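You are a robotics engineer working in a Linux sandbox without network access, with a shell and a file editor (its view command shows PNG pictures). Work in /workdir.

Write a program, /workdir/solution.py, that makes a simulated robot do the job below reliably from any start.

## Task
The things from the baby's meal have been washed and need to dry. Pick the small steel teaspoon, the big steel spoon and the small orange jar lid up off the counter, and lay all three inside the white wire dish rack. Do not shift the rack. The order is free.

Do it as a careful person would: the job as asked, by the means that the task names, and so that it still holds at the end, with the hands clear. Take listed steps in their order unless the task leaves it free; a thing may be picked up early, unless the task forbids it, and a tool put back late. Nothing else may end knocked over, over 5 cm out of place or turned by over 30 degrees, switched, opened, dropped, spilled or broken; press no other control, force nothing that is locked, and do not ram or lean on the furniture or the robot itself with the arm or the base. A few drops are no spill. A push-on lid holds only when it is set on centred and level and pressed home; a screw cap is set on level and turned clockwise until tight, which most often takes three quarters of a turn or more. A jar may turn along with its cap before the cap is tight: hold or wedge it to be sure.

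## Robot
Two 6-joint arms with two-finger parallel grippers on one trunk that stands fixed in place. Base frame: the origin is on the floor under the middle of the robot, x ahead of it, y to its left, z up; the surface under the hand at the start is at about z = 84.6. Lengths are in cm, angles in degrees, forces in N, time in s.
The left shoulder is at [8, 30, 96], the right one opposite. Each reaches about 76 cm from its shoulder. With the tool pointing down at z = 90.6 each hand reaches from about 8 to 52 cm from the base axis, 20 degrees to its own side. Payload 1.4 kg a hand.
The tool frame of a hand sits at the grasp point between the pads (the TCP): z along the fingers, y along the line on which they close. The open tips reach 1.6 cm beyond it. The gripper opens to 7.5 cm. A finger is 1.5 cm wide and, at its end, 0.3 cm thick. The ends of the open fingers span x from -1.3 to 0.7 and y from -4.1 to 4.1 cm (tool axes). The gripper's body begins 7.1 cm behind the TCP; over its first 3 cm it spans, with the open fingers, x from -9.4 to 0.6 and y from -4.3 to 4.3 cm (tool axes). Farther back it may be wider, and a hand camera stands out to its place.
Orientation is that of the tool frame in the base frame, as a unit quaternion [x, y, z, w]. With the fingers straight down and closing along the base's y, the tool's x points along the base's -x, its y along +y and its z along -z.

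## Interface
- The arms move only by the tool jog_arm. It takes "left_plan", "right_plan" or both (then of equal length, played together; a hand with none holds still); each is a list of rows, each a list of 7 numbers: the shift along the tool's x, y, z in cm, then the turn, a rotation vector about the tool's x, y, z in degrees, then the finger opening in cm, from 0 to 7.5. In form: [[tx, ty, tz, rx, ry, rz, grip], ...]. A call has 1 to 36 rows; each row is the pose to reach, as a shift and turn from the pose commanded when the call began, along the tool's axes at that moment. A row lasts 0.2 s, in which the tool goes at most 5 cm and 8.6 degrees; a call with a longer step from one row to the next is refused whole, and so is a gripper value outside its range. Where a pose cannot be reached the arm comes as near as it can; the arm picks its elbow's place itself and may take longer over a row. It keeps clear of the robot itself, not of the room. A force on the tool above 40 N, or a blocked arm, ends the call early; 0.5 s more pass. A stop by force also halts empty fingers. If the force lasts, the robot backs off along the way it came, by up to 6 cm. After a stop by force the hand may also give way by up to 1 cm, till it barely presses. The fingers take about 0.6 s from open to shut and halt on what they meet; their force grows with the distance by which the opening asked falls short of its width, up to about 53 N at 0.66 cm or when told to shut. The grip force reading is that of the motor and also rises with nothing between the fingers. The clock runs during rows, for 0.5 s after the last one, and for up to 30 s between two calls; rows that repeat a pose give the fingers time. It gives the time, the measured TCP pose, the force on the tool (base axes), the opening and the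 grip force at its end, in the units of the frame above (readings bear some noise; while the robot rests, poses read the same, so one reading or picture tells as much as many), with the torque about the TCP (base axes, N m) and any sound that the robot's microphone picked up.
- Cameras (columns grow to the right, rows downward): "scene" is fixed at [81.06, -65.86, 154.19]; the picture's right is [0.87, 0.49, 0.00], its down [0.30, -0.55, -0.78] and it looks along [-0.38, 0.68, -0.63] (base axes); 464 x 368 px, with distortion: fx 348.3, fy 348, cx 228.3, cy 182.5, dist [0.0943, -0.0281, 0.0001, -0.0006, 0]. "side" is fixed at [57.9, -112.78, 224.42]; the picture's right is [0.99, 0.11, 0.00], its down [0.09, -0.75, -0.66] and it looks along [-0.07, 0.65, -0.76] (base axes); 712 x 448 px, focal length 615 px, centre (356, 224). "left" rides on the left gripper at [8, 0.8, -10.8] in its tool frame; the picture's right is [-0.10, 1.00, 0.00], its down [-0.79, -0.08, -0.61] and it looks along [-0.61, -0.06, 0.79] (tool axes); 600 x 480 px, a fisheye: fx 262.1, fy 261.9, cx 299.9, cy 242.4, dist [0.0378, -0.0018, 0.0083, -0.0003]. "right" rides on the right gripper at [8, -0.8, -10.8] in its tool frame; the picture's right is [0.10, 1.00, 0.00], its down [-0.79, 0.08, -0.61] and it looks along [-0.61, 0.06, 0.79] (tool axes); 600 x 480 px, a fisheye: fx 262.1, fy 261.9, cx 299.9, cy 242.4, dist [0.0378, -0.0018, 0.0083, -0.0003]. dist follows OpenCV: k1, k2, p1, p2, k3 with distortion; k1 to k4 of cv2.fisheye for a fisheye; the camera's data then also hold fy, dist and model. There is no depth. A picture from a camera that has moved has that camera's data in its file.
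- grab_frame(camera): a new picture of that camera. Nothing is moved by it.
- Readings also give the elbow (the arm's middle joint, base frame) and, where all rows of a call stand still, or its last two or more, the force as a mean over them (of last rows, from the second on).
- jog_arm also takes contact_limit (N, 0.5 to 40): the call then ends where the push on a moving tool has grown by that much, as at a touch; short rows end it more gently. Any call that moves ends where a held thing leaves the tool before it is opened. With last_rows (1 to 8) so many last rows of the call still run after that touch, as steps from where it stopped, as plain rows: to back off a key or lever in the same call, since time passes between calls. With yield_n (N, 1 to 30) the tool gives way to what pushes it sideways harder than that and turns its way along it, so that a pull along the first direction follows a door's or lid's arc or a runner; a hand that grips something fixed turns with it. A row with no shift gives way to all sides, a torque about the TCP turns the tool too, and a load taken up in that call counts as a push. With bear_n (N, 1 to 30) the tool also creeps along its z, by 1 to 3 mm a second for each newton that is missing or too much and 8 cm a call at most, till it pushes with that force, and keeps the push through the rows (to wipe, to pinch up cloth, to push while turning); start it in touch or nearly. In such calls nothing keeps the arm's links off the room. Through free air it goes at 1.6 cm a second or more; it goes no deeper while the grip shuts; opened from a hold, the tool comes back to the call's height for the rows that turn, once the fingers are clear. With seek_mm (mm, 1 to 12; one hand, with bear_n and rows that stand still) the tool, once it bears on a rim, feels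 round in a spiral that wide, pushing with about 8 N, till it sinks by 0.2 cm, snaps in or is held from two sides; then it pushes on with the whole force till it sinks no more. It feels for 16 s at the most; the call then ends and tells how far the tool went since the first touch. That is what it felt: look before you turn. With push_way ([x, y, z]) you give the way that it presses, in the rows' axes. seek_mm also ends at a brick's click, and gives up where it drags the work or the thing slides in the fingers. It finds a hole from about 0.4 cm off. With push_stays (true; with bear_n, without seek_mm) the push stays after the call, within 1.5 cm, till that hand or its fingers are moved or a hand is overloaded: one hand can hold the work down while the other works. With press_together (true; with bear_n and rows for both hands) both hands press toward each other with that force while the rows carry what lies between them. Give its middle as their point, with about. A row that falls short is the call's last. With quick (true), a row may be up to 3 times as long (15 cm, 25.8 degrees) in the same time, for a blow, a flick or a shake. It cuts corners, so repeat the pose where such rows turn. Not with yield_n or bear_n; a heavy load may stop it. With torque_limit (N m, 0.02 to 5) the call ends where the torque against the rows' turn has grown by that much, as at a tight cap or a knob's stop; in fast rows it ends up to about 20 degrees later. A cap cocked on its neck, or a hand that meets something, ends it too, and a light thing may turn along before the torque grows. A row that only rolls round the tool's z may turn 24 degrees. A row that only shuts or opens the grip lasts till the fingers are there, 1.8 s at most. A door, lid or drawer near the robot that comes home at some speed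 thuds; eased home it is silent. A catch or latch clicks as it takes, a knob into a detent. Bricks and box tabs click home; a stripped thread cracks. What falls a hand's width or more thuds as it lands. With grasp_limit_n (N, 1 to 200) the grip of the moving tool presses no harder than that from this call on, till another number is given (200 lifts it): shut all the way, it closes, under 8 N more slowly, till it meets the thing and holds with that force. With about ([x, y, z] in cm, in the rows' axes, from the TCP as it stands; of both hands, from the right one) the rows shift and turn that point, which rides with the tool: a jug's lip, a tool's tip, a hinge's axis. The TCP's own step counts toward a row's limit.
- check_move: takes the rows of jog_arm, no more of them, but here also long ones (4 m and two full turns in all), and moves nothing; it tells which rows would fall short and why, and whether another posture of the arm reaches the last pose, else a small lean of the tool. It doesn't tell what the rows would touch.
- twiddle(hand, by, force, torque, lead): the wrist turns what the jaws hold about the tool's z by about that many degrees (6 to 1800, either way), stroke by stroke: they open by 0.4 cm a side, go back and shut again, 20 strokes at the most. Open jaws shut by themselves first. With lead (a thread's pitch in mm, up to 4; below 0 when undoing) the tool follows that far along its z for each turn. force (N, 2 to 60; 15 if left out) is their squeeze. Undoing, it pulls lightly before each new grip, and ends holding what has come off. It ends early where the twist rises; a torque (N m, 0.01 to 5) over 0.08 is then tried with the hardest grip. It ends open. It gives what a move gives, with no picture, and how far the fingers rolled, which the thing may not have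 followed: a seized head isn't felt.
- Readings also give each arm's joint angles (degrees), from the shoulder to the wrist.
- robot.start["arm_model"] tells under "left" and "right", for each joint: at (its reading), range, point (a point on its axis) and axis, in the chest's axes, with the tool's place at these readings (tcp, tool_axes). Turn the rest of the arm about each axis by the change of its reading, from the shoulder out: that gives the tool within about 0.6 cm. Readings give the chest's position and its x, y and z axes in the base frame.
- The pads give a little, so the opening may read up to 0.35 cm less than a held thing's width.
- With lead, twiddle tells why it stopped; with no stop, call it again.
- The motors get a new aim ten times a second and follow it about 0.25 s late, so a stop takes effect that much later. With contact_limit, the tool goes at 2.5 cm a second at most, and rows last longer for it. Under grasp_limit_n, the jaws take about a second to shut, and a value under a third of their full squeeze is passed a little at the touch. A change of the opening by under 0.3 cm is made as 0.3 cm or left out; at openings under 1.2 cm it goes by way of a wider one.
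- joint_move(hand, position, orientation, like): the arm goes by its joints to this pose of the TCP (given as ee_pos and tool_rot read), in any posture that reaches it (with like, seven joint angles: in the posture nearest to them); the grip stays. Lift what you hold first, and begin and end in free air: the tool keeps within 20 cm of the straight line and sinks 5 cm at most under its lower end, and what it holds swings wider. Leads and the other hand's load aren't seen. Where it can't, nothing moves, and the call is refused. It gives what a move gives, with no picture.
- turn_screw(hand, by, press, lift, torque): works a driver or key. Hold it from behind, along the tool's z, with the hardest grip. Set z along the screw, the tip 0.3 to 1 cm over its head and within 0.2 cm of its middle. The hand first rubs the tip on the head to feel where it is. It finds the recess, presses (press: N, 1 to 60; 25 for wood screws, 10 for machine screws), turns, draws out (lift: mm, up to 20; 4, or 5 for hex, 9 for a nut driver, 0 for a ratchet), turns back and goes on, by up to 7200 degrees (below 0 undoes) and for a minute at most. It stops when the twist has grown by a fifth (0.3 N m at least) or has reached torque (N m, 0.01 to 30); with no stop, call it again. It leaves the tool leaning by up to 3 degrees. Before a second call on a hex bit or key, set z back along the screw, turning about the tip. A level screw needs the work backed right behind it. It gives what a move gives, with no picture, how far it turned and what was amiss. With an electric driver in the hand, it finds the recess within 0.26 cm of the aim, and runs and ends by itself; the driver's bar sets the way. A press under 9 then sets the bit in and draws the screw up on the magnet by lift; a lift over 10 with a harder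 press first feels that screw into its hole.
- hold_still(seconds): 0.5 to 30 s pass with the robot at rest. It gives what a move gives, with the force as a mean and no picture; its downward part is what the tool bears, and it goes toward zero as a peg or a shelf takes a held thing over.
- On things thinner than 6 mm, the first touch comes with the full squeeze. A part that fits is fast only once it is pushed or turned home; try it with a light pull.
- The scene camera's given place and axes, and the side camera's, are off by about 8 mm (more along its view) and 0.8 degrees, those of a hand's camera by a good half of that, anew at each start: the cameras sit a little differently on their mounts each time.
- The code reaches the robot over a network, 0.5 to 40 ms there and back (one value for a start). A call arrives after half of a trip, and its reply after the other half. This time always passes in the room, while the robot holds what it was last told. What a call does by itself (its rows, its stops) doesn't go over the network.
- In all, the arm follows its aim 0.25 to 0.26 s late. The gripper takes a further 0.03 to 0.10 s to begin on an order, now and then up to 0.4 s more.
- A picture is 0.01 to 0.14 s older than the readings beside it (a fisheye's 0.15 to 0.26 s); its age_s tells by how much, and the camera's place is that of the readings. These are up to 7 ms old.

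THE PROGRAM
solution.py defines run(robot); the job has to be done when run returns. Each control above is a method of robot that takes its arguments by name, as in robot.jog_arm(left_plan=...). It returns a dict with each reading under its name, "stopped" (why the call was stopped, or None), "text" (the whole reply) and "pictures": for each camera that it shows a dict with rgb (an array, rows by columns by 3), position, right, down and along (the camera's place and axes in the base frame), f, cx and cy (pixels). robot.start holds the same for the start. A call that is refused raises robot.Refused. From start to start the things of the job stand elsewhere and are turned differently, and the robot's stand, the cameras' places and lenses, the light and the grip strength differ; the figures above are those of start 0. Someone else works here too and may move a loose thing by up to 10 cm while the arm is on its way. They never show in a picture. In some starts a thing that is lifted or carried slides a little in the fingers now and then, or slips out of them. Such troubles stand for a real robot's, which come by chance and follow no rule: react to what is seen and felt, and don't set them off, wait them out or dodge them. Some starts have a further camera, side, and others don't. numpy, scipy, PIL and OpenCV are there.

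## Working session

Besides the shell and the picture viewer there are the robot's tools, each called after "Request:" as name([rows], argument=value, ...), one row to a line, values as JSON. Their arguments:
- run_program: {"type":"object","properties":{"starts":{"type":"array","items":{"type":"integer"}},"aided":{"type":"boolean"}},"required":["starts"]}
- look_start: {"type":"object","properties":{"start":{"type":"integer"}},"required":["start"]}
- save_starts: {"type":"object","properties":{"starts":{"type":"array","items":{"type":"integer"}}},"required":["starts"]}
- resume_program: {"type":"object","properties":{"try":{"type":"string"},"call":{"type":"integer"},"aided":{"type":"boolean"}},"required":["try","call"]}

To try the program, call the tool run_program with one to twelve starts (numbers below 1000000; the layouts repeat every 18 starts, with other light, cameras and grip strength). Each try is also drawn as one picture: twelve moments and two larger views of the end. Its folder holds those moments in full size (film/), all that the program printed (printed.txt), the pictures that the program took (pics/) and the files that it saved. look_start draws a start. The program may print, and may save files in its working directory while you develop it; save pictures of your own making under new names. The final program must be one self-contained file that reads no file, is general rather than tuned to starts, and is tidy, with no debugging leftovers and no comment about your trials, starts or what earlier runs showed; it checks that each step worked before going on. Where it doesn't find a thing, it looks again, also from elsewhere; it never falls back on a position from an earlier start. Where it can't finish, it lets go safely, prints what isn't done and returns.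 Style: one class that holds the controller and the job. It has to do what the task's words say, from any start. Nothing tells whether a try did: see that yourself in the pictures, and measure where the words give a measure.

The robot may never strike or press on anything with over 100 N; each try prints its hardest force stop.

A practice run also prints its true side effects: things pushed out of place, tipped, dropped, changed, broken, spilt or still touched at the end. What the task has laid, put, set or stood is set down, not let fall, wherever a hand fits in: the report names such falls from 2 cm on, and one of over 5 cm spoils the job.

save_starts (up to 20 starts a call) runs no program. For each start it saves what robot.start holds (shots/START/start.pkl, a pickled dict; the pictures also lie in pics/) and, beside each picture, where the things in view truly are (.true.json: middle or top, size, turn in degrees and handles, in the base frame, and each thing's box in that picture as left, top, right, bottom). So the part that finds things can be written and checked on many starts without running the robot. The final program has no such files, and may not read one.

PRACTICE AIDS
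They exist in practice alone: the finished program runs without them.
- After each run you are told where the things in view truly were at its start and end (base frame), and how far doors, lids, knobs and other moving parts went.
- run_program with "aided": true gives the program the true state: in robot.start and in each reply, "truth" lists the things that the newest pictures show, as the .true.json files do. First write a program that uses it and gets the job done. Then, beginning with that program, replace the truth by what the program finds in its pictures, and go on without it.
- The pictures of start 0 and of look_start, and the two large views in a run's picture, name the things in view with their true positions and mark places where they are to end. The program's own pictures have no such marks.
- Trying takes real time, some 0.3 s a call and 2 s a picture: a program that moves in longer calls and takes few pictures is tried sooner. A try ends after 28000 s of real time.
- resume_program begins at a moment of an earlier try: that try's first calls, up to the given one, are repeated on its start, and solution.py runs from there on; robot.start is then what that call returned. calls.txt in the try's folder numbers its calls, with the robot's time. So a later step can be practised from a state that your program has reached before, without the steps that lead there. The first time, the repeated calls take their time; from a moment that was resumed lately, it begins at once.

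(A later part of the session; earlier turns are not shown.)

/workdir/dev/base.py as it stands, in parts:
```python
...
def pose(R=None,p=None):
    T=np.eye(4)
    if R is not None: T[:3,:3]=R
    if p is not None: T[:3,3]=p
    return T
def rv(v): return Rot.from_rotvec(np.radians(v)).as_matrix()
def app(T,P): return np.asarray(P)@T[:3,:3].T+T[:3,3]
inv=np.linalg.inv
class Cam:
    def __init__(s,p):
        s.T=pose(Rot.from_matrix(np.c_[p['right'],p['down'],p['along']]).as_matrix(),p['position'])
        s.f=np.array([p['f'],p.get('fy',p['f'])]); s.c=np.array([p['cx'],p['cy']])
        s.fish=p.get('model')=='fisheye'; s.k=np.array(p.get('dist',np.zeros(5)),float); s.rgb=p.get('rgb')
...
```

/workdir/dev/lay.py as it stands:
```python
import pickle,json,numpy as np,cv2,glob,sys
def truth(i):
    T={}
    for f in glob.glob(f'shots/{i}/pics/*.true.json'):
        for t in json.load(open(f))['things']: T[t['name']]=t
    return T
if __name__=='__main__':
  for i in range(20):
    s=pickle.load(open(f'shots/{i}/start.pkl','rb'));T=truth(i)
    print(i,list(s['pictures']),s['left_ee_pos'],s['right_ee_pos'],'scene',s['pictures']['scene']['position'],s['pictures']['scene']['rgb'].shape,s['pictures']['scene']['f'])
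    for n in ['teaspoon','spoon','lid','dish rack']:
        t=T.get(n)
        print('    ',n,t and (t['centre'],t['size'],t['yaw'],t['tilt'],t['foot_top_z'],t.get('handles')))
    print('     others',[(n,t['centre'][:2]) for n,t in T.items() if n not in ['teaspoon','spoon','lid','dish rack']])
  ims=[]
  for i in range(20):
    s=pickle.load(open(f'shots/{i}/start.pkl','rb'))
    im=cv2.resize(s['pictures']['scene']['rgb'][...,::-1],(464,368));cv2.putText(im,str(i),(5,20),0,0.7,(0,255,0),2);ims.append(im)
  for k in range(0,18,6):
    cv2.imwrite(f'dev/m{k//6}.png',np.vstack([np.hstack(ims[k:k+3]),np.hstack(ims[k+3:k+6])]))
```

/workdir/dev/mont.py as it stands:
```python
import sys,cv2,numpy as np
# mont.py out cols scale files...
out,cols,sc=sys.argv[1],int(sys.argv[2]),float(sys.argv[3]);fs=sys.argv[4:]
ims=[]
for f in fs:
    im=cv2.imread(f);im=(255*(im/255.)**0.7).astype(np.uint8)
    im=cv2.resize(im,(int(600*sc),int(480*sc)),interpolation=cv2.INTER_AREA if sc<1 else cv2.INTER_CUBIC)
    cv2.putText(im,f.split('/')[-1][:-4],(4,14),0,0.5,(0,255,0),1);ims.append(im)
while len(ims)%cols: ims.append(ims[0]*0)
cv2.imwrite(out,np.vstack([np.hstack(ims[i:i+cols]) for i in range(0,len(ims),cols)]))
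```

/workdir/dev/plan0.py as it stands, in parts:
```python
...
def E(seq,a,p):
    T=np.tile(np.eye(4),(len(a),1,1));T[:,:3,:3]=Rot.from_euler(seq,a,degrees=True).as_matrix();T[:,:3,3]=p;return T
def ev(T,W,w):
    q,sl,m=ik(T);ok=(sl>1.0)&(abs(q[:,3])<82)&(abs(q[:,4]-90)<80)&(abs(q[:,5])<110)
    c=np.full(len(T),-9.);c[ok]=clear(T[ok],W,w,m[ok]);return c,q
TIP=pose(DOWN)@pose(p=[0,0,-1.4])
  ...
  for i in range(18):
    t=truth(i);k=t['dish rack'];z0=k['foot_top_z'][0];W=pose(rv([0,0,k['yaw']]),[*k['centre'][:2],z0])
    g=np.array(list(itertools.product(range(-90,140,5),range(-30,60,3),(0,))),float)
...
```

```bash
cd /workdir; cat > dev/plan1.py <<'E'
import sys;sys.path.insert(0,'dev')
from plan0 import *
rng=np.random.default_rng(0)
def best(W,lo,hi,w):
    lo=np.array(lo,float);hi=np.array(hi,float);g=rng.uniform(lo,hi,(30000,6))
    for it in range(7):
        T=E('ZYX',g[:,:3]*[1,-1,1],app(W,g[:,3:]))@TIP;c,q=ev(T,W,w);j=np.argsort(-c)[:60]
        b=g[j[0]],c[j[0]],q[j[0]];g=np.r_[g[j],np.clip(np.repeat(g[j],50,0)+rng.normal(size=(3000,6))*[6,4,4,1,1,.2]*.7**it,lo,hi)]
    return b
for i in (0,12,2,6,17):
    t=truth(i);k=t['dish rack'];z0=k['foot_top_z'][0];W=pose(rv([0,0,k['yaw']]),[*k['centre'][:2],z0])
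    print(i)
    for z in(2.9,3.8):
      for tl in((-50,10),(10,35),(35,70)):
        for sd in(8,25,50):
            b=best(W,[-100,tl[0],-sd,-15,-11,z],[170,tl[1],sd,15,11,z],3.);
            if b[1]>-.3:print('  ',z,tl,sd,b[0],round(b[1],1),b[2])
E
time python3 dev/plan1.py
```

```text
0
   2.9 (-50, 10) 8 [-69.6 -21.6   6.6   3.4  -8.3   2.9] 1.5 [ 35.4  62.9  36.9  67.6  71.2 108.4]
   2.9 (-50, 10) 25 [-69.5 -19.2   9.3   3.4  -7.6   2.9] 1.6 [ 35.9  60.9  40.3  64.3  74.3 108.9]
   2.9 (-50, 10) 50 [-70.3  -6.   14.1   4.8  -6.1   2.9] 1.6 [ 38.3  60.6  37.3  66.8  89.  109.5]
   2.9 (10, 35) 8 [74.6 35.  -8.   1.2 -5.1  2.9] 1.6 [ 43.1  62.   36.5  47.1  79.8 -25.7]
   2.9 (10, 35) 25 [ 89.8  34.9 -13.5   0.4  -5.2   2.9] 1.8 [ 43.3  62.1  36.9  46.2  75.9 -37.8]
   2.9 (10, 35) 50 [ 88.7  35.  -13.3   0.4  -5.1   2.9] 1.8 [ 43.3  62.3  36.5  46.4  76.3 -36.9]
   2.9 (35, 70) 8 [89.1 39.8 -8.  -0.3 -5.8  2.9] 2.0 [ 41.9  62.1  37.7  45.2  68.3 -37.3]
   2.9 (35, 70) 25 [89.5 40.1 -8.6 -0.6 -5.8  2.9] 2.0 [ 42.2  62.5  37.1  44.7  68.4 -37.2]
   2.9 (35, 70) 50 [91.  40.1 -9.  -0.5 -5.8  2.9] 2.0 [ 42.   62.2  37.7  44.8  67.8 -38.6]
   3.8 (-50, 10) 8 [-69.9 -25.3   7.5   2.6  -8.2   3.8] 1.6 [ 35.2  61.2  40.   64.   68.  109.7]
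   3.8 (-50, 10) 25 [-51.   -0.3  19.9   4.8  -6.3   3.8] 1.6 [38.3 57.8 40.9 61.4 89.5 89.4]
   3.8 (-50, 10) 50 [-50.8   0.2  19.9   4.8  -6.2   3.8] 1.6 [38.3 57.9 40.6 61.6 89.9 89.1]
   3.8 (10, 35) 8 [69.3 35.  -8.   1.7 -4.8  3.8] 1.6 [ 43.3  60.9  36.7  47.3  82.9 -21.2]
   3.8 (10, 35) 25 [ 88.5  35.  -14.6   0.4  -4.9   3.8] 1.8 [ 43.5  61.   37.2  46.   77.7 -36.4]
   3.8 (10, 35) 50 [ 91.6  35.  -14.8   0.3  -5.1   3.8] 1.9 [ 43.4  61.4  36.4  46.9  75.9 -39.1]
   3.8 (35, 70) 8 [92.3 43.3 -6.5 -0.9 -6.3  3.8] 2.1 [ 41.2  62.3  36.5  45.7  62.7 -39.6]
   3.8 (35, 70) 25 [93.6 43.3 -7.4 -0.8 -6.3  3.8] 2.1 [ 41.1  61.5  38.2  44.7  62.6 -40.5]
   3.8 (35, 70) 50 [91.9 43.5 -6.4 -0.8 -6.3  3.8] 2.1 [ 41.1  61.6  38.   44.7  62.6 -39.3]
12
   2.9 (-50, 10) 25 [-67.  -11.4  23.7   3.7  -5.4   2.9] 1.4 [ 39.4  62.6  37.3  54.1  86.6 109.6]
   2.9 (-50, 10) 50 [-65.1 -22.9  19.5   2.9  -6.7   2.9] 1.4 [ 37.2  63.9  37.8  53.3  73.3 110. ]
   2.9 (10, 35) 8 [91.4 20.7 -7.9 13.8 -7.5  2.9] 0.3 [ 37.9  56.4  41.6  63.   78.5 -50.2]
   2.9 (10, 35) 25 [-6.7 17.3 23.1  5.9 -9.7  2.9] 0.3 [41.5 56.  46.  49.6 86.8 45.5]
   2.9 (10, 35) 50 [ 91.4  35.  -28.3   1.4  -3.7   2.9] 1.2 [ 46.4  64.   37.   35.1  88.8 -35.4]
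   2.9 (35, 70) 8 [74.8 46.7 -8.   0.2 -4.7  2.9] 1.5 [ 43.1  64.3  36.9  33.4  74.9 -21.9]
   2.9 (35, 70) 25 [ 91.5  44.7 -18.8  -0.3  -4.5   2.9] 1.7 [ 43.7  64.6  36.9  32.9  74.  -33.2]
   2.9 (35, 70) 50 [ 92.   44.5 -20.2  -0.6  -4.4   2.9] 1.7 [ 44.1  64.9  36.7  32.2  75.2 -33.1]
   3.8 (-50, 10) 25 [-65.7 -13.3  23.9   3.5  -5.6   3.8] 1.4 [ 39.   62.1  37.   54.3  84.3 108.9]
   3.8 (-50, 10) 50 [-64.1 -12.2  25.    3.5  -5.5   3.8] 1.4 [ 39.   61.6  38.   53.2  84.8 107.2]
   3.8 (10, 35) 8 [-0.1 18.5  7.7 11.9 -9.8  3.8] 0.4 [40.4 57.4 37.5 65.9 95.9 38.3]
   3.8 (10, 35) 25 [ 87.7  14.1 -14.3  15.   -6.    3.8] 0.5 [ 39.4  57.8  37.5  64.7  89.3 -46.4]
   3.8 (10, 35) 50 [101.8  35.  -30.    0.7  -3.8   3.8] 1.2 [ 45.4  63.5  36.6  35.6  82.1 -43.5]
   3.8 (35, 70) 8 [79.7 49.2 -7.7 -0.3 -4.9  3.8] 1.8 [ 42.4  64.2  36.4  33.1  69.7 -24.9]
   3.8 (35, 70) 25 [ 90.9  48.5 -14.9  -0.6  -5.    3.8] 1.8 [ 42.7  63.7  37.8  32.1  68.4 -32.1]
   3.8 (35, 70) 50 [ 92.7  47.9 -15.8  -0.6  -5.    3.8] 1.8 [ 42.7  64.1  36.6  33.3  68.2 -33.6]
2
   2.9 (-50, 10) 25 [-64.  -21.7  25.    2.8  -6.5   2.9] 1.3 [ 36.4  64.2  36.6  49.7  75.3 109.1]
   2.9 (-50, 10) 50 [-65.5 -17.5  29.1   3.   -5.6   2.9] 1.3 [ 37.3  60.2  44.5  42.8  81.5 109.9]
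   2.9 (10, 35) 8 [-7.9 26.4  7.4 11.9 -8.4  2.9] 0.3 [ 41.   57.3  39.   60.2 104.3  44.1]
   2.9 (10, 35) 25 [ 91.5  19.3 -22.4  13.9  -3.6   2.9] 0.3 [ 37.7  54.9  46.1  49.8  88.8 -49.6]
   2.9 (10, 35) 50 [ 88.1  35.  -35.7   2.1  -3.2   2.9] 0.8 [ 46.3  64.6  37.1  30.4  97.2 -33.4]
   2.9 (35, 70) 8 [65.9 48.4 -8.   1.1 -4.6  2.9] 1.1 [ 42.1  64.1  36.5  31.1  80.1 -15.7]
   2.9 (35, 70) 25 [ 84.1  45.7 -23.4   0.4  -3.9   2.9] 1.3 [ 43.5  64.8  36.7  28.8  82.8 -27.3]
   2.9 (35, 70) 50 [ 88.8  45.2 -24.8   0.2  -4.1   2.9] 1.4 [ 43.3  64.9  36.5  29.   80.5 -30.6]
   3.8 (-50, 10) 25 [-62.6 -25.7  25.    2.5  -6.9   3.8] 1.3 [ 35.7  63.7  37.2  48.8  70.9 109.3]
   3.8 (-50, 10) 50 [-65.8 -11.2  29.9   3.4  -5.1   3.8] 1.4 [ 38.4  61.6  37.9  48.8  87.7 107.9]
   3.8 (10, 35) 8 [-7.3 27.4  7.6 11.9 -8.4  3.8] 0.3 [ 41.1  55.9  39.9  59.7 104.7  43.3]
   3.8 (10, 35) 25 [ 86.   14.4 -21.6  15.   -4.5   3.8] 0.4 [ 39.1  57.7  37.9  59.1  94.7 -45.2]
   3.8 (10, 35) 50 [ 88.1  35.  -36.7   2.2  -3.2   3.8] 0.8 [ 46.5  63.7  37.2  30.7  98.2 -33.3]
   3.8 (35, 70) 8 [65.4 50.5 -8.   0.7 -4.2  3.8] 1.5 [ 42.   63.4  37.3  29.1  79.9 -14.8]
   3.8 (35, 70) 25 [ 90.4  48.1 -23.7  -0.3  -4.2   3.8] 1.6 [ 42.5  64.2  37.   27.8  76.3 -30.6]
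   3.8 (35, 70) 50 [ 90.5  48.2 -23.7  -0.3  -4.2   3.8] 1.6 [ 42.6  64.2  37.   27.8  76.3 -30.7]
6
   2.9 (-50, 10) 50 [-58.4 -18.1  30.7   2.9  -5.5   2.9] 1.3 [ 43.5  63.3  40.6  41.9  81.  109.7]
   2.9 (10, 35) 8 [94.7 30.9 -8.  12.3 -7.6  2.9] 0.3 [ 42.1  57.4  41.1  55.2  71.4 -46. ]
   2.9 (10, 35) 25 [ 98.   18.5 -25.   14.   -3.1   2.9] 0.3 [ 44.2  57.9  42.4  49.   91.  -49.9]
   2.9 (10, 35) 50 [-8.4 15.4 38.   3.  -9.7  2.9] 0.3 [46.  58.  48.4 34.3 79.2 53. ]
   2.9 (35, 70) 8 [71.6 49.8 -7.4  1.4 -5.   2.9] 0.7 [ 48.1  65.1  36.7  28.9  79.5 -15.1]
   2.9 (35, 70) 25 [94.1 35.6 -5.7 11.6 -8.   2.9] 0.2 [ 41.2  55.5  45.9  50.6  66.3 -45. ]
   2.9 (35, 70) 50 [ 94.4  44.7 -30.1   0.7  -3.7   2.9] 1.1 [ 50.4  65.9  37.2  24.8  86.4 -29.6]
   3.8 (-50, 10) 25 [146.1 -25.8 -25.   12.5   1.1   3.8] 0.6 [  48.2   63.8   38.2   47.9  109.4 -109. ]
   3.8 (-50, 10) 50 [-59.6 -13.4  32.    3.1  -5.    3.8] 1.4 [ 44.4  63.5  37.1  45.1  86.5 108.9]
   3.8 (10, 35) 8 [94.4 31.  -7.2 12.3 -7.8  3.8] 0.3 [ 42.1  58.1  37.8  58.3  70.9 -45.9]
   3.8 (10, 35) 25 [ 92.5  15.8 -22.   14.8  -5.1   3.8] 0.4 [ 45.7  58.7  37.4  57.4  94.2 -44.7]
   3.8 (10, 35) 50 [163.5  30.3 -49.    3.5  -4.1   3.8] 0.4 [ 40.2  65.7  36.7  39.1  46.3 -93.3]
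   3.8 (35, 70) 8 [70.5 51.8 -8.   1.2 -4.3  3.8] 1.1 [ 47.9  64.9  36.4  27.2  80.2 -13.9]
   3.8 (35, 70) 25 [ 91.5  48.7 -25.    0.4  -3.9   3.8] 1.3 [ 49.3  65.4  36.6  25.2  81.8 -26.6]
   3.8 (35, 70) 50 [ 96.6  48.3 -27.3   0.1  -3.9   3.8] 1.3 [ 49.1  65.5  36.9  24.6  79.7 -29.9]
17
   2.9 (-50, 10) 50 [148.8  -8.1 -36.1  -3.9  -5.5   2.9] 0.5 [  40.1   64.5   40.3   38.7   85.4 -109.8]
   2.9 (10, 35) 8 [ -1.4  32.6   7.3 -12.   -7.6   2.9] 0.2 [ 43.2  61.6  36.5  52.5 106.6  38.1]
   2.9 (10, 35) 25 [100.7  22.4 -25.   -8.5  -8.8   2.9] 0.3 [ 39.5  60.5  40.6  46.3  84.3 -54.5]
   2.9 (10, 35) 50 [100.7  15.8 -34.8  -5.7  -9.7   2.9] 0.3 [ 40.5  60.2  45.   37.3  95.1 -57. ]
   2.9 (35, 70) 8 [ -1.2  38.1   5.5 -11.3  -8.1   2.9] 0.2 [ 43.9  57.1  46.9  43.4 111.5  36.8]
   2.9 (35, 70) 25 [ -6.4  35.   16.  -11.6  -5.    2.9] 0.2 [ 44.   58.2  45.6  40.6 104.4  40.7]
   2.9 (35, 70) 50 [  5.1  41.5  -4.6 -10.8  -8.7   2.9] 0.2 [ 45.6  61.1  40.1  47.7 119.3  33.9]
   3.8 (-50, 10) 50 [150.4  -4.3 -38.4  -4.   -4.7   3.8] 0.8 [  39.4   64.7   38.    39.7   80.3 -109.3]
   3.8 (10, 35) 8 [ -2.2  34.4   8.  -11.8  -7.6   3.8] 0.2 [ 43.3  59.2  39.8  50.  107.6  38.1]
   3.8 (10, 35) 25 [ 98.3  19.8 -24.4  -9.4  -9.4   3.8] 0.3 [ 40.5  59.7  39.5  50.   87.7 -52.8]
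   3.8 (10, 35) 50 [101.7  18.  -34.1  -7.1  -9.4   3.8] 0.3 [ 40.8  55.7  51.1  35.2  92.9 -56.3]
   3.8 (35, 70) 8 [ -2.3  35.    8.  -11.7  -7.2   3.8] 0.2 [ 43.8  60.1  38.3  50.3 108.2  38.4]
   3.8 (35, 70) 25 [ -4.3  35.   11.9 -11.7  -6.6   3.8] 0.2 [ 43.5  57.6  43.6  45.3 106.1  39.2]
   3.8 (35, 70) 50 [101.4  35.  -17.5 -10.8  -7.1   3.8] 0.2 [ 37.4  56.9  45.9  44.1  68.9 -52. ]
real	0m21.514s
user	0m20.260s
sys	0m1.131s
```

```bash
cd /workdir; mkdir -p src
cat > src/10_geom.py <<'E'
"""Lays the teaspoon, the big spoon and the orange jar lid in the wire dish rack.

The rack's wires are the common reference: every picture is registered on them, which gives
the counter's plane and the true pose of a hand. Unless said otherwise, places are in the rack's
frame (x along it, y across it, z up from the counter), lengths in cm and angles in degrees.
"""
import itertools
from types import SimpleNamespace

import cv2
import numpy as np
from numpy.linalg import inv, norm
from scipy.optimize import least_squares
from scipy.spatial.transform import Rotation

# ---------------------------------------------------------------- geometry


def unit(v):
    return v / (norm(v, axis=-1, keepdims=True) + 1e-12)


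def pose(rotation=np.eye(3), place=(0, 0, 0)):
    """A 4 x 4 transform, or a stack of them."""
    rotation, place = np.asarray(rotation, float), np.asarray(place, float)
    out = np.zeros(np.broadcast_shapes(rotation.shape[:-2], place.shape[:-1]) + (4, 4))
    out[..., :3, :3], out[..., :3, 3], out[..., 3, 3] = rotation, place, 1
    return out


def turn(axis, angle):
    """Rotation matrices about the axis 0, 1 or 2."""
    angle = np.radians(angle)
    i, j = (axis + 1) % 3, (axis + 2) % 3
    out = np.zeros(np.shape(angle) + (3, 3))
    out[..., axis, axis] = 1
    out[..., i, i] = out[..., j, j] = np.cos(angle)
    out[..., j, i], out[..., i, j] = np.sin(angle), -np.sin(angle)
    return out


def from_six(six):
    """The transform for a shift and a rotation vector."""
    six = np.asarray(six, float)
    return pose(Rotation.from_rotvec(six[..., 3:], degrees=True).as_matrix(), six[..., :3])


def to_six(transform):
    vector = Rotation.from_matrix(transform[..., :3, :3]).as_rotvec(degrees=True)
    return np.concatenate([transform[..., :3, 3], vector], -1)


def flat(spot, height=0.0):
    """The transform of something that lies level at x, y and heading."""
    spot = np.asarray(spot, float)
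    return pose(turn(2, spot[..., 2]), np.stack([spot[..., 0], spot[..., 1], 0 * spot[..., 0] + height], -1))


def moved(transform, points):
    """Rows of points under a transform, or under each of a stack."""
    return np.asarray(points) @ np.swapaxes(transform[..., :3, :3], -1, -2) + transform[..., None, :3, 3]


def grid(*axes):
    return np.stack(np.meshgrid(*axes, indexing="ij"), -1).reshape(-1, len(axes)).astype(float)


def climb(score, seeds, spread, rng, rounds=8, children=24, shrink=0.7):
    """Random local search from each seed at once; gives the peaks and their scores, best first."""
    best = np.array(seeds, float)
    for k in range(rounds):
        trial = best[:, None] + rng.normal(size=(len(best), children, best.shape[1])) * spread * shrink ** k
        trial[:, 0] = best
        value = score(trial.reshape(-1, best.shape[1])).reshape(len(best), children)
        best = trial[np.arange(len(best)), value.argmax(1)]
    order = np.argsort(-value.max(1))
    return best[order], value.max(1)[order]


# ---------------------------------------------------------------- cameras


def read_view(picture):
    """A picture with its lens; eye is the camera's pose in the base frame as the robot tells it."""
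    axes = np.c_[picture["right"], picture["down"], picture["along"]]
    rgb = np.asarray(picture["rgb"], np.float32) / 255
    return SimpleNamespace(
        rgb=rgb, eye=pose(Rotation.from_matrix(axes).as_matrix(), picture["position"]),
        focal=np.array([picture["f"], picture.get("fy", picture["f"])]),
        centre=np.array([picture["cx"], picture["cy"]]),
        dist=np.array(picture.get("dist", np.zeros(5)), float),
        fisheye=picture.get("model") == "fisheye", free=np.ones(rgb.shape[:2], np.float32))


def pixels(view, points):
    """Where points, given in the camera's frame, show in the picture."""
    x, y, z, k = points[..., 0], points[..., 1], points[..., 2], view.dist
    if view.fisheye:
        r = np.hypot(x, y) + 1e-9
        angle = np.minimum(np.arctan2(r, z), 1.7)
        a2 = angle * angle
        gain = angle * (1 + a2 * (k[0] + a2 * (k[1] + a2 * (k[2] + a2 * k[3])))) / r
        u, v = x * gain, y * gain
    else:
        x, y = x / np.maximum(z, 1e-3), y / np.maximum(z, 1e-3)
        r2 = np.minimum(x * x + y * y, 1.0)
        gain = 1 + r2 * (k[0] + r2 * (k[1] + r2 * k[4]))
        u = x * gain + 2 * k[2] * x * y + k[3] * (r2 + 2 * x * x)
        v = y * gain + 2 * k[3] * x * y + k[2] * (r2 + 2 * y * y)
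    return np.stack([u, v], -1) * view.focal + view.centre


def rays(view, uv):
    """The directions of pixels in the camera's frame."""
    flat_uv = ((np.asarray(uv, float) - view.centre) / view.focal).reshape(-1, 1, 2)
    undistort = cv2.fisheye.undistortPoints if view.fisheye else cv2.undistortPoints
    return unit(np.c_[undistort(flat_uv, np.eye(3), view.dist)[:, 0], np.ones(len(flat_uv))])


def project(view, points):
    return pixels(view, (points - view.eye[:3, 3]) @ view.eye[:3, :3])


def sample(image, uv):
    """The image's values at any array of pixel places; zero outside."""
    count = uv[..., 0].size
    places = np.zeros((-(-count // 1024) * 1024, 2), np.float32)
    places[:count] = np.clip(uv.reshape(-1, 2), -9, 9999)
    out = cv2.remap(image, places.reshape(-1, 1024, 2), None, cv2.INTER_LINEAR)
    return out.reshape((-1,) + image.shape[2:])[:count].reshape(uv.shape[:-1] + image.shape[2:])


def blur(image, sigma):
    return cv2.GaussianBlur(image, (0, 0), sigma)


def disc(size):
    return cv2.getStructuringElement(cv2.MORPH_ELLIPSE, (size, size))


E
cat > src/40_arm.py <<'E'
# ---------------------------------------------------------------- the arms

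UPPER_ARM, FOREARM, ELBOW_CROOK, SHOULDER_OUT, WRIST_LINK = 26.4, 25.23, 13.77, 2.0, 7.39
TCP_FROM_WRIST = np.array([4.4, 0, 16.63])
JOINT_LOW = np.array([-120, -60, 30, -84, -80, -113])
JOINT_HIGH = np.array([120, 100, 150, 84, 80, 113])


def wrist_frame(root, q):
    """The frame at the wrist's centre, ahead of the last two joints, for joint angles q."""
    upper, fore = np.radians(q[..., 1]), np.radians(q[..., 1] + q[..., 2] - ELBOW_CROOK)
    pitch = q[..., 1] + q[..., 2] + q[..., 3]
    link = np.radians(pitch)
    out = SHOULDER_OUT + UPPER_ARM * np.sin(upper) + FOREARM * np.sin(fore) + WRIST_LINK * np.sin(link)
    up = UPPER_ARM * np.cos(upper) + FOREARM * np.cos(fore) + WRIST_LINK * np.cos(link)
    swing = np.radians(q[..., 0])
    place = np.stack([out * np.cos(swing), out * np.sin(swing), up], -1)
    return root @ pose(turn(2, q[..., 0]) @ turn(1, pitch), place)


def forward(root, q):
    """The tool's pose for the angles of swing, shoulder, elbow, wrist pitch, wrist yaw and roll."""
    rotation = turn(0, -q[..., 4]) @ turn(2, q[..., 5])
    return wrist_frame(root, q) @ pose(rotation, rotation @ TCP_FROM_WRIST)


def inverse(root, tool):
    """The joint angles for tool poses; a pose beyond reach gives a straight elbow."""
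    tool = inv(root) @ tool
    axes = tool[..., :3, :3]
    wrist = tool[..., :3, 3] - axes @ TCP_FROM_WRIST
    swing = np.degrees(np.arctan2(wrist[..., 1], wrist[..., 0]))
    axes = turn(2, -swing) @ axes
    pitch = np.pi - np.arctan2(axes[..., 0, 2], -axes[..., 2, 2])
    yaw = np.arcsin(np.clip(axes[..., 1, 2], -1, 1))
    axes = turn(1, -np.degrees(pitch)) @ axes
    roll = np.arctan2(-axes[..., 0, 1], axes[..., 0, 0])
    out = np.hypot(wrist[..., 0], wrist[..., 1]) - SHOULDER_OUT - WRIST_LINK * np.sin(pitch)
    up = wrist[..., 2] - WRIST_LINK * np.cos(pitch)
    cosine = (out ** 2 + up ** 2 - UPPER_ARM ** 2 - FOREARM ** 2) / (2 * UPPER_ARM * FOREARM)
    bend = np.arccos(np.clip(cosine, -1, 1))
    shoulder = np.arctan2(out, up) - np.arctan2(FOREARM * np.sin(bend), UPPER_ARM + FOREARM * np.cos(bend))
    elbow = bend + np.radians(ELBOW_CROOK)
    return np.stack([swing, *np.degrees([shoulder, elbow, pitch - shoulder - elbow, yaw, roll])], -1)


def within_range(q):
    """How far joint angles stay inside their limits."""
    return np.minimum(q - JOINT_LOW, JOINT_HIGH - q).min(-1)


E
cat src/10_geom.py src/40_arm.py > dev/lib.py
cat > dev/t4.py <<'E'
import sys;sys.path.insert(0,'dev')
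from lib import *
import pickle
np.set_printoptions(precision=2,suppress=True,linewidth=200)
for n,r,l in pickle.load(open('runs/002_start0/log.pkl','rb')):
    if n=='scene':continue
    T=pose(Rotation.from_quat(l[n+'_tool_rot']).as_matrix(),l[n+'_ee_pos']);root=pose(place=np.array(l['chest position'])+[6,30 if n=='left' else -30,0])
    q=inverse(root,T);print(n,q,l[n+'_joint angles'],abs(forward(root,q)-T).max().round(5),l['chest position'])
E
python3 dev/t4.py
```

```text
right [ 0.18  6.96 92.9  66.01 -0.01 -0.06] [0.2, 6.9, 0.0, 92.9, 66.0, 90.0, 0.0] 0.0 [-0.02, 0.0, 95.98]
right [14.72 23.9  65.33 75.51 -0.23 -0.04] [14.7, 23.8, 0.0, 65.5, 75.4, 90.1, -0.1] 0.0 [-0.02, 0.0, 95.98]
right [26.5  30.98 55.5  71.67 -0.53  1.22] [26.5, 30.9, 0.0, 55.7, 71.6, 90.5, 1.2] 0.0 [-0.02, 0.0, 95.98]
right [ 30.81  29.15  60.99  69.03  -2.06 -39.27] [30.8, 29.1, 0.0, 61.0, 69.1, 92.0, -39.2] 0.0 [-0.02, 0.0, 95.98]
right [43.04 31.   53.26 45.66  1.77 -1.57] [43.0, 30.9, 0.0, 53.5, 45.5, 88.2, -1.5] 0.0 [-0.02, 0.0, 95.98]
right [ 47.    29.2   60.03  41.97  -1.47 -43.22] [47.0, 29.0, 0.0, 60.3, 41.8, 91.4, -43.2] 0.0 [-0.02, 0.0, 95.98]
right [-13.05   9.13  70.37  11.04   1.12  -0.31] [-13.1, 9.0, 0.0, 70.6, 10.9, 88.7, -0.4] 0.0 [-0.02, 0.0, 95.98]
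right [ -7.59   8.7   76.59   5.76  -4.14 -59.61] [-7.6, 8.7, 0.0, 76.6, 5.8, 94.2, -59.6] 0.0 [-0.02, 0.0, 95.98]
right [-19.19   9.04  76.16   5.67   7.24  59.42] [-19.2, 8.9, 0.0, 76.3, 5.6, 82.9, 59.4] 0.0 [-0.02, 0.0, 95.98]
left [-0.07 -4.33 94.95 80.2  -0.01  0.16] [0.1, -4.4, 0.0, 95.0, 80.2, 90.0, -0.2] 0.0 [-0.02, 0.0, 95.98]
left [-11.69  14.7   70.14  70.59   0.64  -2.04] [11.7, 14.6, 0.0, 70.2, 70.5, 90.6, 1.9] 0.0 [-0.02, 0.0, 95.98]
left [-22.13  23.55  65.72  61.3    3.61  38.37] [22.1, 23.5, 0.0, 65.8, 61.3, 93.7, -38.3] 0.0 [-0.02, 0.0, 95.98]
```

```bash
cd /workdir; cat > dev/ex2.py <<'E'
import pickle
np.set_printoptions(precision=2,suppress=True,linewidth=200)
DOWN=np.diag([-1.,1,-1])
def tl(p,yaw,tilt,side=0): return pose(turn(2,yaw)@turn(0,side)@turn(1,-tilt)@DOWN,p)
class X:
    def __init__(s,robot):
        s.r=robot;s.last=robot.start;s.log=[];s.mv=[]
        s.root={h:pose(place=np.array(s.last['chest position'])+[6,y,0]) for h,y in(('left',30),('right',-30))}
        s.cmd={h:s.T(h) for h in('left','right')};s.g={'left':7.5,'right':7.5}
    def T(s,h): return pose(Rotation.from_quat(s.last[h+'_tool_rot']).as_matrix(),s.last[h+'_ee_pos'])
    def go(s,G,h='right',g=None,step=2.5,**kw):
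        if g is not None:s.g[h]=g
        ro=s.root[h];q0=inverse(ro,s.cmd[h]);q1=np.clip(inverse(ro,G) if G.ndim==2 else G,JOINT_LOW,JOINT_HIGH);G=forward(ro,q1)
        d=to_six(inv(s.cmd[h])@G);n=int(max(norm(d[:3])/step,norm(d[3:])/5,1))+1
        rows=np.c_[to_six(inv(s.cmd[h])@forward(ro,np.linspace(q0,q1,n+1)[1:])),np.full(n,s.g[h])].tolist()
        m0=inverse(ro,s.T(h))
        r=s.r.jog_arm(**{h+'_plan':rows+rows[-1:]},**kw);s.last=r;s.cmd[h]=G
        s.mv.append((h,q0,q1,m0,inverse(ro,s.T(h)),r[h+'_joint angles'],r[h+'_force']))
        if r['stopped']:print(r['stopped'])
        return r
    def pic(s,c,tag=''):
        r=s.r.grab_frame(camera=c);s.log.append((c,tag,r,{k:v for k,v in s.last.items() if k!='pictures'},len(s.mv)));return r
def run(robot):
    x=X(robot);rng=np.random.default_rng(0)
    T={t['name']:t for t in robot.start['truth']};z0=T['dish rack']['foot_top_z'][0];ky=T['dish rack']['centre'][1]
    for h in('right','left'):
        p=x.T(h)[:3,3]
        if p[2]<97:x.go(tl([p[0],p[1],97],0,3),h)
        x.go(tl([p[0],p[1],104],0,14),h)
    x.go(tl([30,36,106],0,12),'left');x.pic('left','park')
    x.go(tl([36,-36,112],-5,55));x.pic('right','cal');x.pic('scene','clear');
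    if 'side' in robot.start['pictures']:x.pic('side','clear')
    x.go(tl([42,-27,101],5,12),g=0);x.pic('right','sv')
    x.go(tl([46,-12,102],25,21));x.pic('right','sv')
    x.go(tl([47,-14,102],70,10,-18));x.pic('right','sv')
    x.go(tl([46,ky-8,107],60,45,-12));x.pic('right','over')
    x.go(tl([46,-15,103],20,22),g=3)
    T={t['name']:t for t in x.log[-2][2]['truth']}|{t['name']:t for t in x.log[-3][2]['truth']}
    s=T['spoon'];yaw=(s['yaw']-15+90)%180-90+15;p=np.r_[s['handles'][0][:2],z0+6]
    if p[1]<ky-19-17:
        az=np.degrees(np.arctan2(p[1]+30,p[0]-6));t=max(5,(np.hypot(p[0]-6,p[1]+30)-43)*2.2)
        G=pose(turn(2,az)@turn(1,-t)@turn(2,yaw-az)@DOWN,p);x.go(G);x.pic('right','hover')
        for k in range(8):
            x.go(pose(place=rng.normal(size=3)*.4)@G)
        x.pic('right','hover')
        x.go(tl([42,-27,101],5,12))
    x.go(tl([42,26,110],-5,55),'left');x.pic('left','cal')
    x.go(tl([47,ky,104],-80,5,22),'left');x.pic('left','over')
    x.go(tl([42,0,107],-45,38),'left');x.pic('left','stage');x.pic('scene','end')
    pickle.dump((x.log,x.mv),open('log.pkl','wb'))
E
cat dev/lib.py dev/ex2.py > solution.py
```

```text
(no output)
```

Request:
run_program(starts=[29,32,21], aided=true)

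```text
start 29: the program ran to its end; ended at 47 s after 37 calls; force stops 0; side effects: none; picture: runs/003_start29/film.png
truly, at the start (base frame, cm): teaspoon middle [41.5, -9.4, 85.1], turned -28.0 degrees; dish rack middle [48.4, 17.8, 90.7], turned -85.0 degrees; spoon middle [48.3, -25.6, 85.3], turned 122.0 degrees; lid middle [55.1, -3.2, 85.0], turned -85.0 degrees; onion end middle [49.2, 55.5, 86.2], turned -15.0 degrees; baby bottle middle [69.3, -16.7, 89.0], turned -110.0 degrees; jar lid middle [66.7, -8.1, 85.1], turned -85.0 degrees; electric kettle middle [73.2, -39.6, 94.1], turned -126.0 degrees; kettle switch middle [68.6, -46.0, 103.3], turned to 0.0 degrees (shut 0.0, open 12.0); chopping board middle [54.5, 58.7, 85.0], turned -83.0 degrees; baby bottle hood middle [76.7, -20.5, 87.8], turned -65.0 degrees; teal teat ring middle [76.7, -20.5, 87.1], turned -65.0 degrees; kettle lid middle [74.9, -37.4, 102.9], turned to -0.0 degrees (shut 0.0, open 80.0); lemon peel middle [57.4, 56.2, 86.2], turned -60.0 degrees; milk powder jar middle [69.2, 1.3, 89.1], turned -85.0 degrees; measuring scoop middle [71.3, 1.2, 88.5], turned -176.0 degrees
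truly, at the end (base frame, cm): teaspoon middle [41.5, -9.4, 85.1], turned -28.0 degrees; dish rack middle [48.4, 17.8, 90.7], turned -85.0 degrees; spoon middle [48.3, -25.6, 85.3], turned 122.0 degrees; lid middle [55.1, -3.2, 85.0], turned -85.0 degrees; baby bottle middle [69.3, -16.7, 89.0], turned -110.0 degrees; kettle switch middle [68.6, -46.0, 103.3], turned to 0.0 degrees (shut 0.0, open 12.0); milk powder jar middle [69.2, 1.3, 89.1], turned -85.0 degrees; kettle lid middle [74.9, -37.4, 102.9], turned to -0.0 degrees (shut 0.0, open 80.0); jar lid middle [66.7, -8.1, 85.1], turned -85.0 degrees; electric kettle middle [73.2, -39.6, 94.1], turned -126.0 degrees; measuring scoop middle [71.3, 1.2, 88.5], turned -176.0 degrees; baby bottle hood middle [76.7, -20.5, 87.8], turned -65.0 degrees; teal teat ring middle [76.7, -20.5, 87.1], turned -65.0 degrees
truly, parts that move: kettle switch turns from 0 (shut) to 12 (open) degrees: 0 at the start, 0 to 0 on the way, 0 at the end; kettle lid turns from 0 (shut) to 80 (open) degrees: -0 at the start, -0 to -0 on the way, -0 at the end

start 32: the program ran to its end; ended at 48 s after 37 calls; force stops 0; side effects: none; picture: runs/003_start32/film.png
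truly, at the start (base frame, cm): teaspoon middle [43.5, -3.2, 85.9], turned -90.0 degrees; dish rack middle [49.8, 17.3, 91.4], turned -90.0 degrees; spoon middle [45.3, -22.9, 86.0], turned -62.0 degrees; lid middle [54.5, -4.2, 85.7], turned -90.0 degrees; baby bottle middle [67.4, -19.0, 89.7], turned -115.0 degrees; electric kettle middle [69.2, -42.1, 94.8], turned -131.0 degrees; jar lid middle [65.6, -10.2, 85.8], turned -90.0 degrees; kettle switch middle [64.0, -48.1, 104.0], turned to 0.0 degrees (shut 0.0, open 12.0); baby bottle hood middle [74.5, -23.5, 88.5], turned -70.0 degrees; teal teat ring middle [74.5, -23.5, 87.8], turned -70.0 degrees; onion end middle [54.0, 54.8, 86.9], turned -20.0 degrees; kettle lid middle [71.1, -40.1, 103.6], turned to -0.0 degrees (shut 0.0, open 80.0); milk powder jar middle [69.0, -1.1, 89.8], turned -90.0 degrees; measuring scoop middle [71.1, -1.4, 89.2], turned 179.0 degrees; chopping board middle [59.6, 57.4, 85.7], turned -89.0 degrees; tumbler middle [50.2, -13.2, 51.5], turned -90.0 degrees
truly, at the end (base frame, cm): teaspoon middle [43.5, -3.2, 85.9], turned -90.0 degrees; dish rack middle [49.8, 17.3, 91.4], turned -90.0 degrees; spoon middle [45.3, -22.9, 86.0], turned -62.0 degrees; lid middle [54.5, -4.2, 85.7], turned -90.0 degrees; baby bottle middle [67.4, -19.0, 89.7], turned -115.0 degrees; kettle switch middle [64.0, -48.1, 104.0], turned to 0.0 degrees (shut 0.0, open 12.0); kettle lid middle [71.1, -40.1, 103.6], turned to -0.0 degrees (shut 0.0, open 80.0); jar lid middle [65.6, -10.2, 85.8], turned -90.0 degrees; electric kettle middle [69.2, -42.1, 94.8], turned -131.0 degrees; milk powder jar middle [69.0, -1.1, 89.8], turned -90.0 degrees; baby bottle hood middle [74.5, -23.5, 88.5],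 turned -70.0 degrees; teal teat ring middle [74.5, -23.5, 87.8], turned -70.0 degrees; measuring scoop middle [71.1, -1.4, 89.2], turned 179.0 degrees
truly, parts that move: kettle switch turns from 0 (shut) to 12 (open) degrees: 0 at the start, 0 to 0 on the way, 0 at the end; kettle lid turns from 0 (shut) to 80 (open) degrees: -0 at the start, -0 to -0 on the way, -0 at the end

start 21: the program ran to its end; ended at 31 s after 25 calls; force stops 0; side effects: none; picture: runs/003_start21/film.png
truly, at the start (base frame, cm): teaspoon middle [44.1, -8.9, 85.5], turned 12.0 degrees; dish rack middle [51.5, 18.2, 91.1], turned -87.0 degrees; spoon middle [50.5, -19.1, 85.8], turned -149.0 degrees; lid middle [57.4, -3.0, 85.5], turned -87.0 degrees; baby bottle middle [71.3, -17.0, 89.5], turned -112.0 degrees; onion end middle [53.4, 55.8, 86.7], turned -17.0 degrees; jar lid middle [68.9, -8.3, 85.6], turned -87.0 degrees; electric kettle middle [74.4, -40.0, 94.5], turned -128.0 degrees; kettle switch middle [69.5, -46.3, 103.7], turned to 0.0 degrees (shut 0.0, open 12.0); baby bottle hood middle [78.5, -21.1, 88.3], turned -67.0 degrees; teal teat ring middle [78.5, -21.1, 87.6], turned -67.0 degrees; kettle lid middle [76.2, -37.8, 103.3], turned to -0.0 degrees (shut 0.0, open 80.0); chopping board middle [58.9, 58.8, 85.5], turned -85.0 degrees; lemon peel middle [61.7, 56.3, 86.7], turned -62.0 degrees; milk powder jar middle [71.7, 1.0, 89.6], turned -87.0 degrees; tumbler middle [53.7, -12.2, 51.3], turned -87.0 degrees
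truly, at the end (base frame, cm): teaspoon middle [44.1, -8.9, 85.5], turned 12.0 degrees; dish rack middle [51.5, 18.2, 91.1], turned -87.0 degrees; spoon middle [50.5, -19.1, 85.8], turned -149.0 degrees; lid middle [57.4, -3.0, 85.5], turned -87.0 degrees; baby bottle middle [71.3, -17.0, 89.5], turned -112.0 degrees; jar lid middle [68.9, -8.3, 85.6], turned -87.0 degrees; milk powder jar middle [71.7, 1.0, 89.6], turned -87.0 degrees; measuring scoop middle [73.8, 0.8, 88.9], turned -178.0 degrees; baby bottle hood middle [78.5, -21.1, 88.3], turned -67.0 degrees; teal teat ring middle [78.5, -21.1, 87.6], turned -67.0 degrees; kettle lid middle [76.2, -37.8, 103.3], turned to -0.0 degrees (shut 0.0, open 80.0); kettle switch middle [69.5, -46.3, 103.7], turned to 0.0 degrees (shut 0.0, open 12.0); electric kettle middle [74.4, -40.0, 94.5], turned -128.0 degrees
truly, parts that move: kettle switch turns from 0 (shut) to 12 (open) degrees: 0 at the start, 0 to 0 on the way, 0 at the end; kettle lid turns from 0 (shut) to 80 (open) degrees: -0 at the start, -0 to -0 on the way, -0 at the end
```

```bash
cd /workdir; python3 dev/mont.py dev/a.png 4 0.75 $(ls runs/003_start29/pics/*.png | grep -v 000_ | grep -v side | head -12); cat > dev/t5.py <<'E'
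import sys;sys.path.insert(0,'dev')
from lib import *
import pickle
np.set_printoptions(precision=2,suppress=True,linewidth=200,formatter={'float':lambda x:'%6.2f'%x})
for s in (29,):
  L,M=pickle.load(open(f'runs/003_start{s}/log.pkl','rb'))
  for h,q0,q1,m0,m1,ja,F in M: print(h[0],'dq',q1-q0,'err',m1-q1,F)
E
python3 dev/t5.py
```

```text
r dq [ -0.20  -5.97 -11.53  13.93   0.34   0.25] err [  0.13   0.67  -0.04  -0.15  -0.23  -0.22] [3.8, 0.0, 0.1]
r dq [ -0.00  -8.66  -5.21   2.87   0.00  -0.00] err [  0.12   0.87  -0.01   0.05  -0.24  -0.02] [2.4, 0.2, -0.4]
l dq [  6.12  -9.23   6.21  -7.35  -9.87   5.60] err [ -0.17   0.50  -0.53   0.18   0.34  -0.12] [2.8, 2.0, 1.6]
l dq [-28.69   3.87  -8.06   2.97   6.57 -28.11] err [  0.20  -0.66   0.61  -0.30  -0.29   0.62] [-3.0, -0.4, -3.0]
r dq [-14.85 -38.33  30.64 -32.91   8.07  -5.68] err [  0.23   0.11  -0.09  -0.02  -0.30   0.37] [3.0, -0.3, 2.2]
r dq [ 19.64  45.31 -32.74  30.02  -8.02   5.47] err [ -0.17  -0.60   0.54  -0.24   0.11  -0.46] [-5.0, -0.4, -2.3]
r dq [ 19.42  10.88 -17.09  -2.78   0.24  -0.53] err [ -0.20  -0.49   0.65  -0.01   0.40  -0.14] [-2.7, -2.0, -2.0]
r dq [  3.50  -2.30   5.23  -1.52  -6.50 -44.21] err [ -0.16   0.66  -0.15  -0.00   0.28   0.35] [-0.2, -0.2, -0.2]
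r dq [ 18.04  12.40 -23.38 -15.64   8.04  26.49] err [ -0.11   0.45  -1.63   1.40  -0.24  -0.30] [-3.8, -4.1, -2.9]
r dq [-25.15 -13.86  21.67  16.41  -2.04  19.02] err [  0.12   1.24  -1.08  -0.10   0.28  -0.36] [4.9, 1.6, 2.9]
r dq [-22.64  13.40   7.19  -3.57   0.65  55.42] err [  0.08  -0.26  -0.38   0.23  -0.20  -0.33] [-1.1, 0.2, -0.3]
r dq [ -0.07   0.10  -0.74   0.65   0.01  -0.07] err [  0.13  -0.41   0.22  -0.06  -0.25  -0.29] [-5.5, 0.5, -1.2]
r dq [ -0.21   0.01   0.23  -0.24   0.02  -0.21] err [  0.24  -0.54   0.16   0.13  -0.27  -0.08] [-2.5, 0.5, -0.4]
r dq [  0.78   1.31  -1.23  -0.09  -0.07   0.77] err [ -0.24  -0.51   0.25   0.48  -0.13  -0.30] [-6.7, -0.9, -0.7]
r dq [ -0.85  -2.72   3.87  -1.14   0.07  -0.85] err [  0.22   1.17  -0.64   0.65  -0.33   0.26] [6.4, 0.8, 0.5]
r dq [  0.19  -0.96   2.76  -1.80  -0.02   0.19] err [ -0.00   1.18  -1.05   0.89  -0.26   0.04] [4.7, 0.9, 0.0]
r dq [ -0.14   1.55  -3.40   1.85   0.01  -0.14] err [  0.05  -0.20   0.04   0.02  -0.22   0.15] [-4.7, 0.9, -1.3]
r dq [  0.84   1.14  -2.06   0.92  -0.07   0.83] err [ -0.34  -0.61   0.39  -0.18  -0.18  -0.39] [-5.6, -0.4, -0.5]
r dq [ -0.85   1.07  -2.24   1.17   0.07  -0.85] err [  0.22  -0.48   0.36  -0.13  -0.28   0.32] [-8.4, 0.7, -2.4]
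r dq [  7.14 -21.99   9.19   5.78  -0.41 -55.87] err [ -0.18   0.77  -0.24  -0.25   0.06   0.22] [3.5, -0.3, 1.6]
l dq [-20.50 -12.33  17.15 -48.13   4.38 -14.39] err [  0.59   0.54  -0.75   0.61  -0.92   0.40] [2.3, 0.8, 1.6]
l dq [-17.73  37.73 -37.71  33.85   6.50  58.93] err [  0.17  -0.71   0.78  -0.40  -0.41  -0.12] [-3.4, 1.6, -2.2]
l dq [-14.26   0.12  -4.99 -11.87 -11.82 -53.02] err [  0.11  -0.59   0.51   0.72   0.37   0.32] [-2.6, 2.7, -3.3]
```

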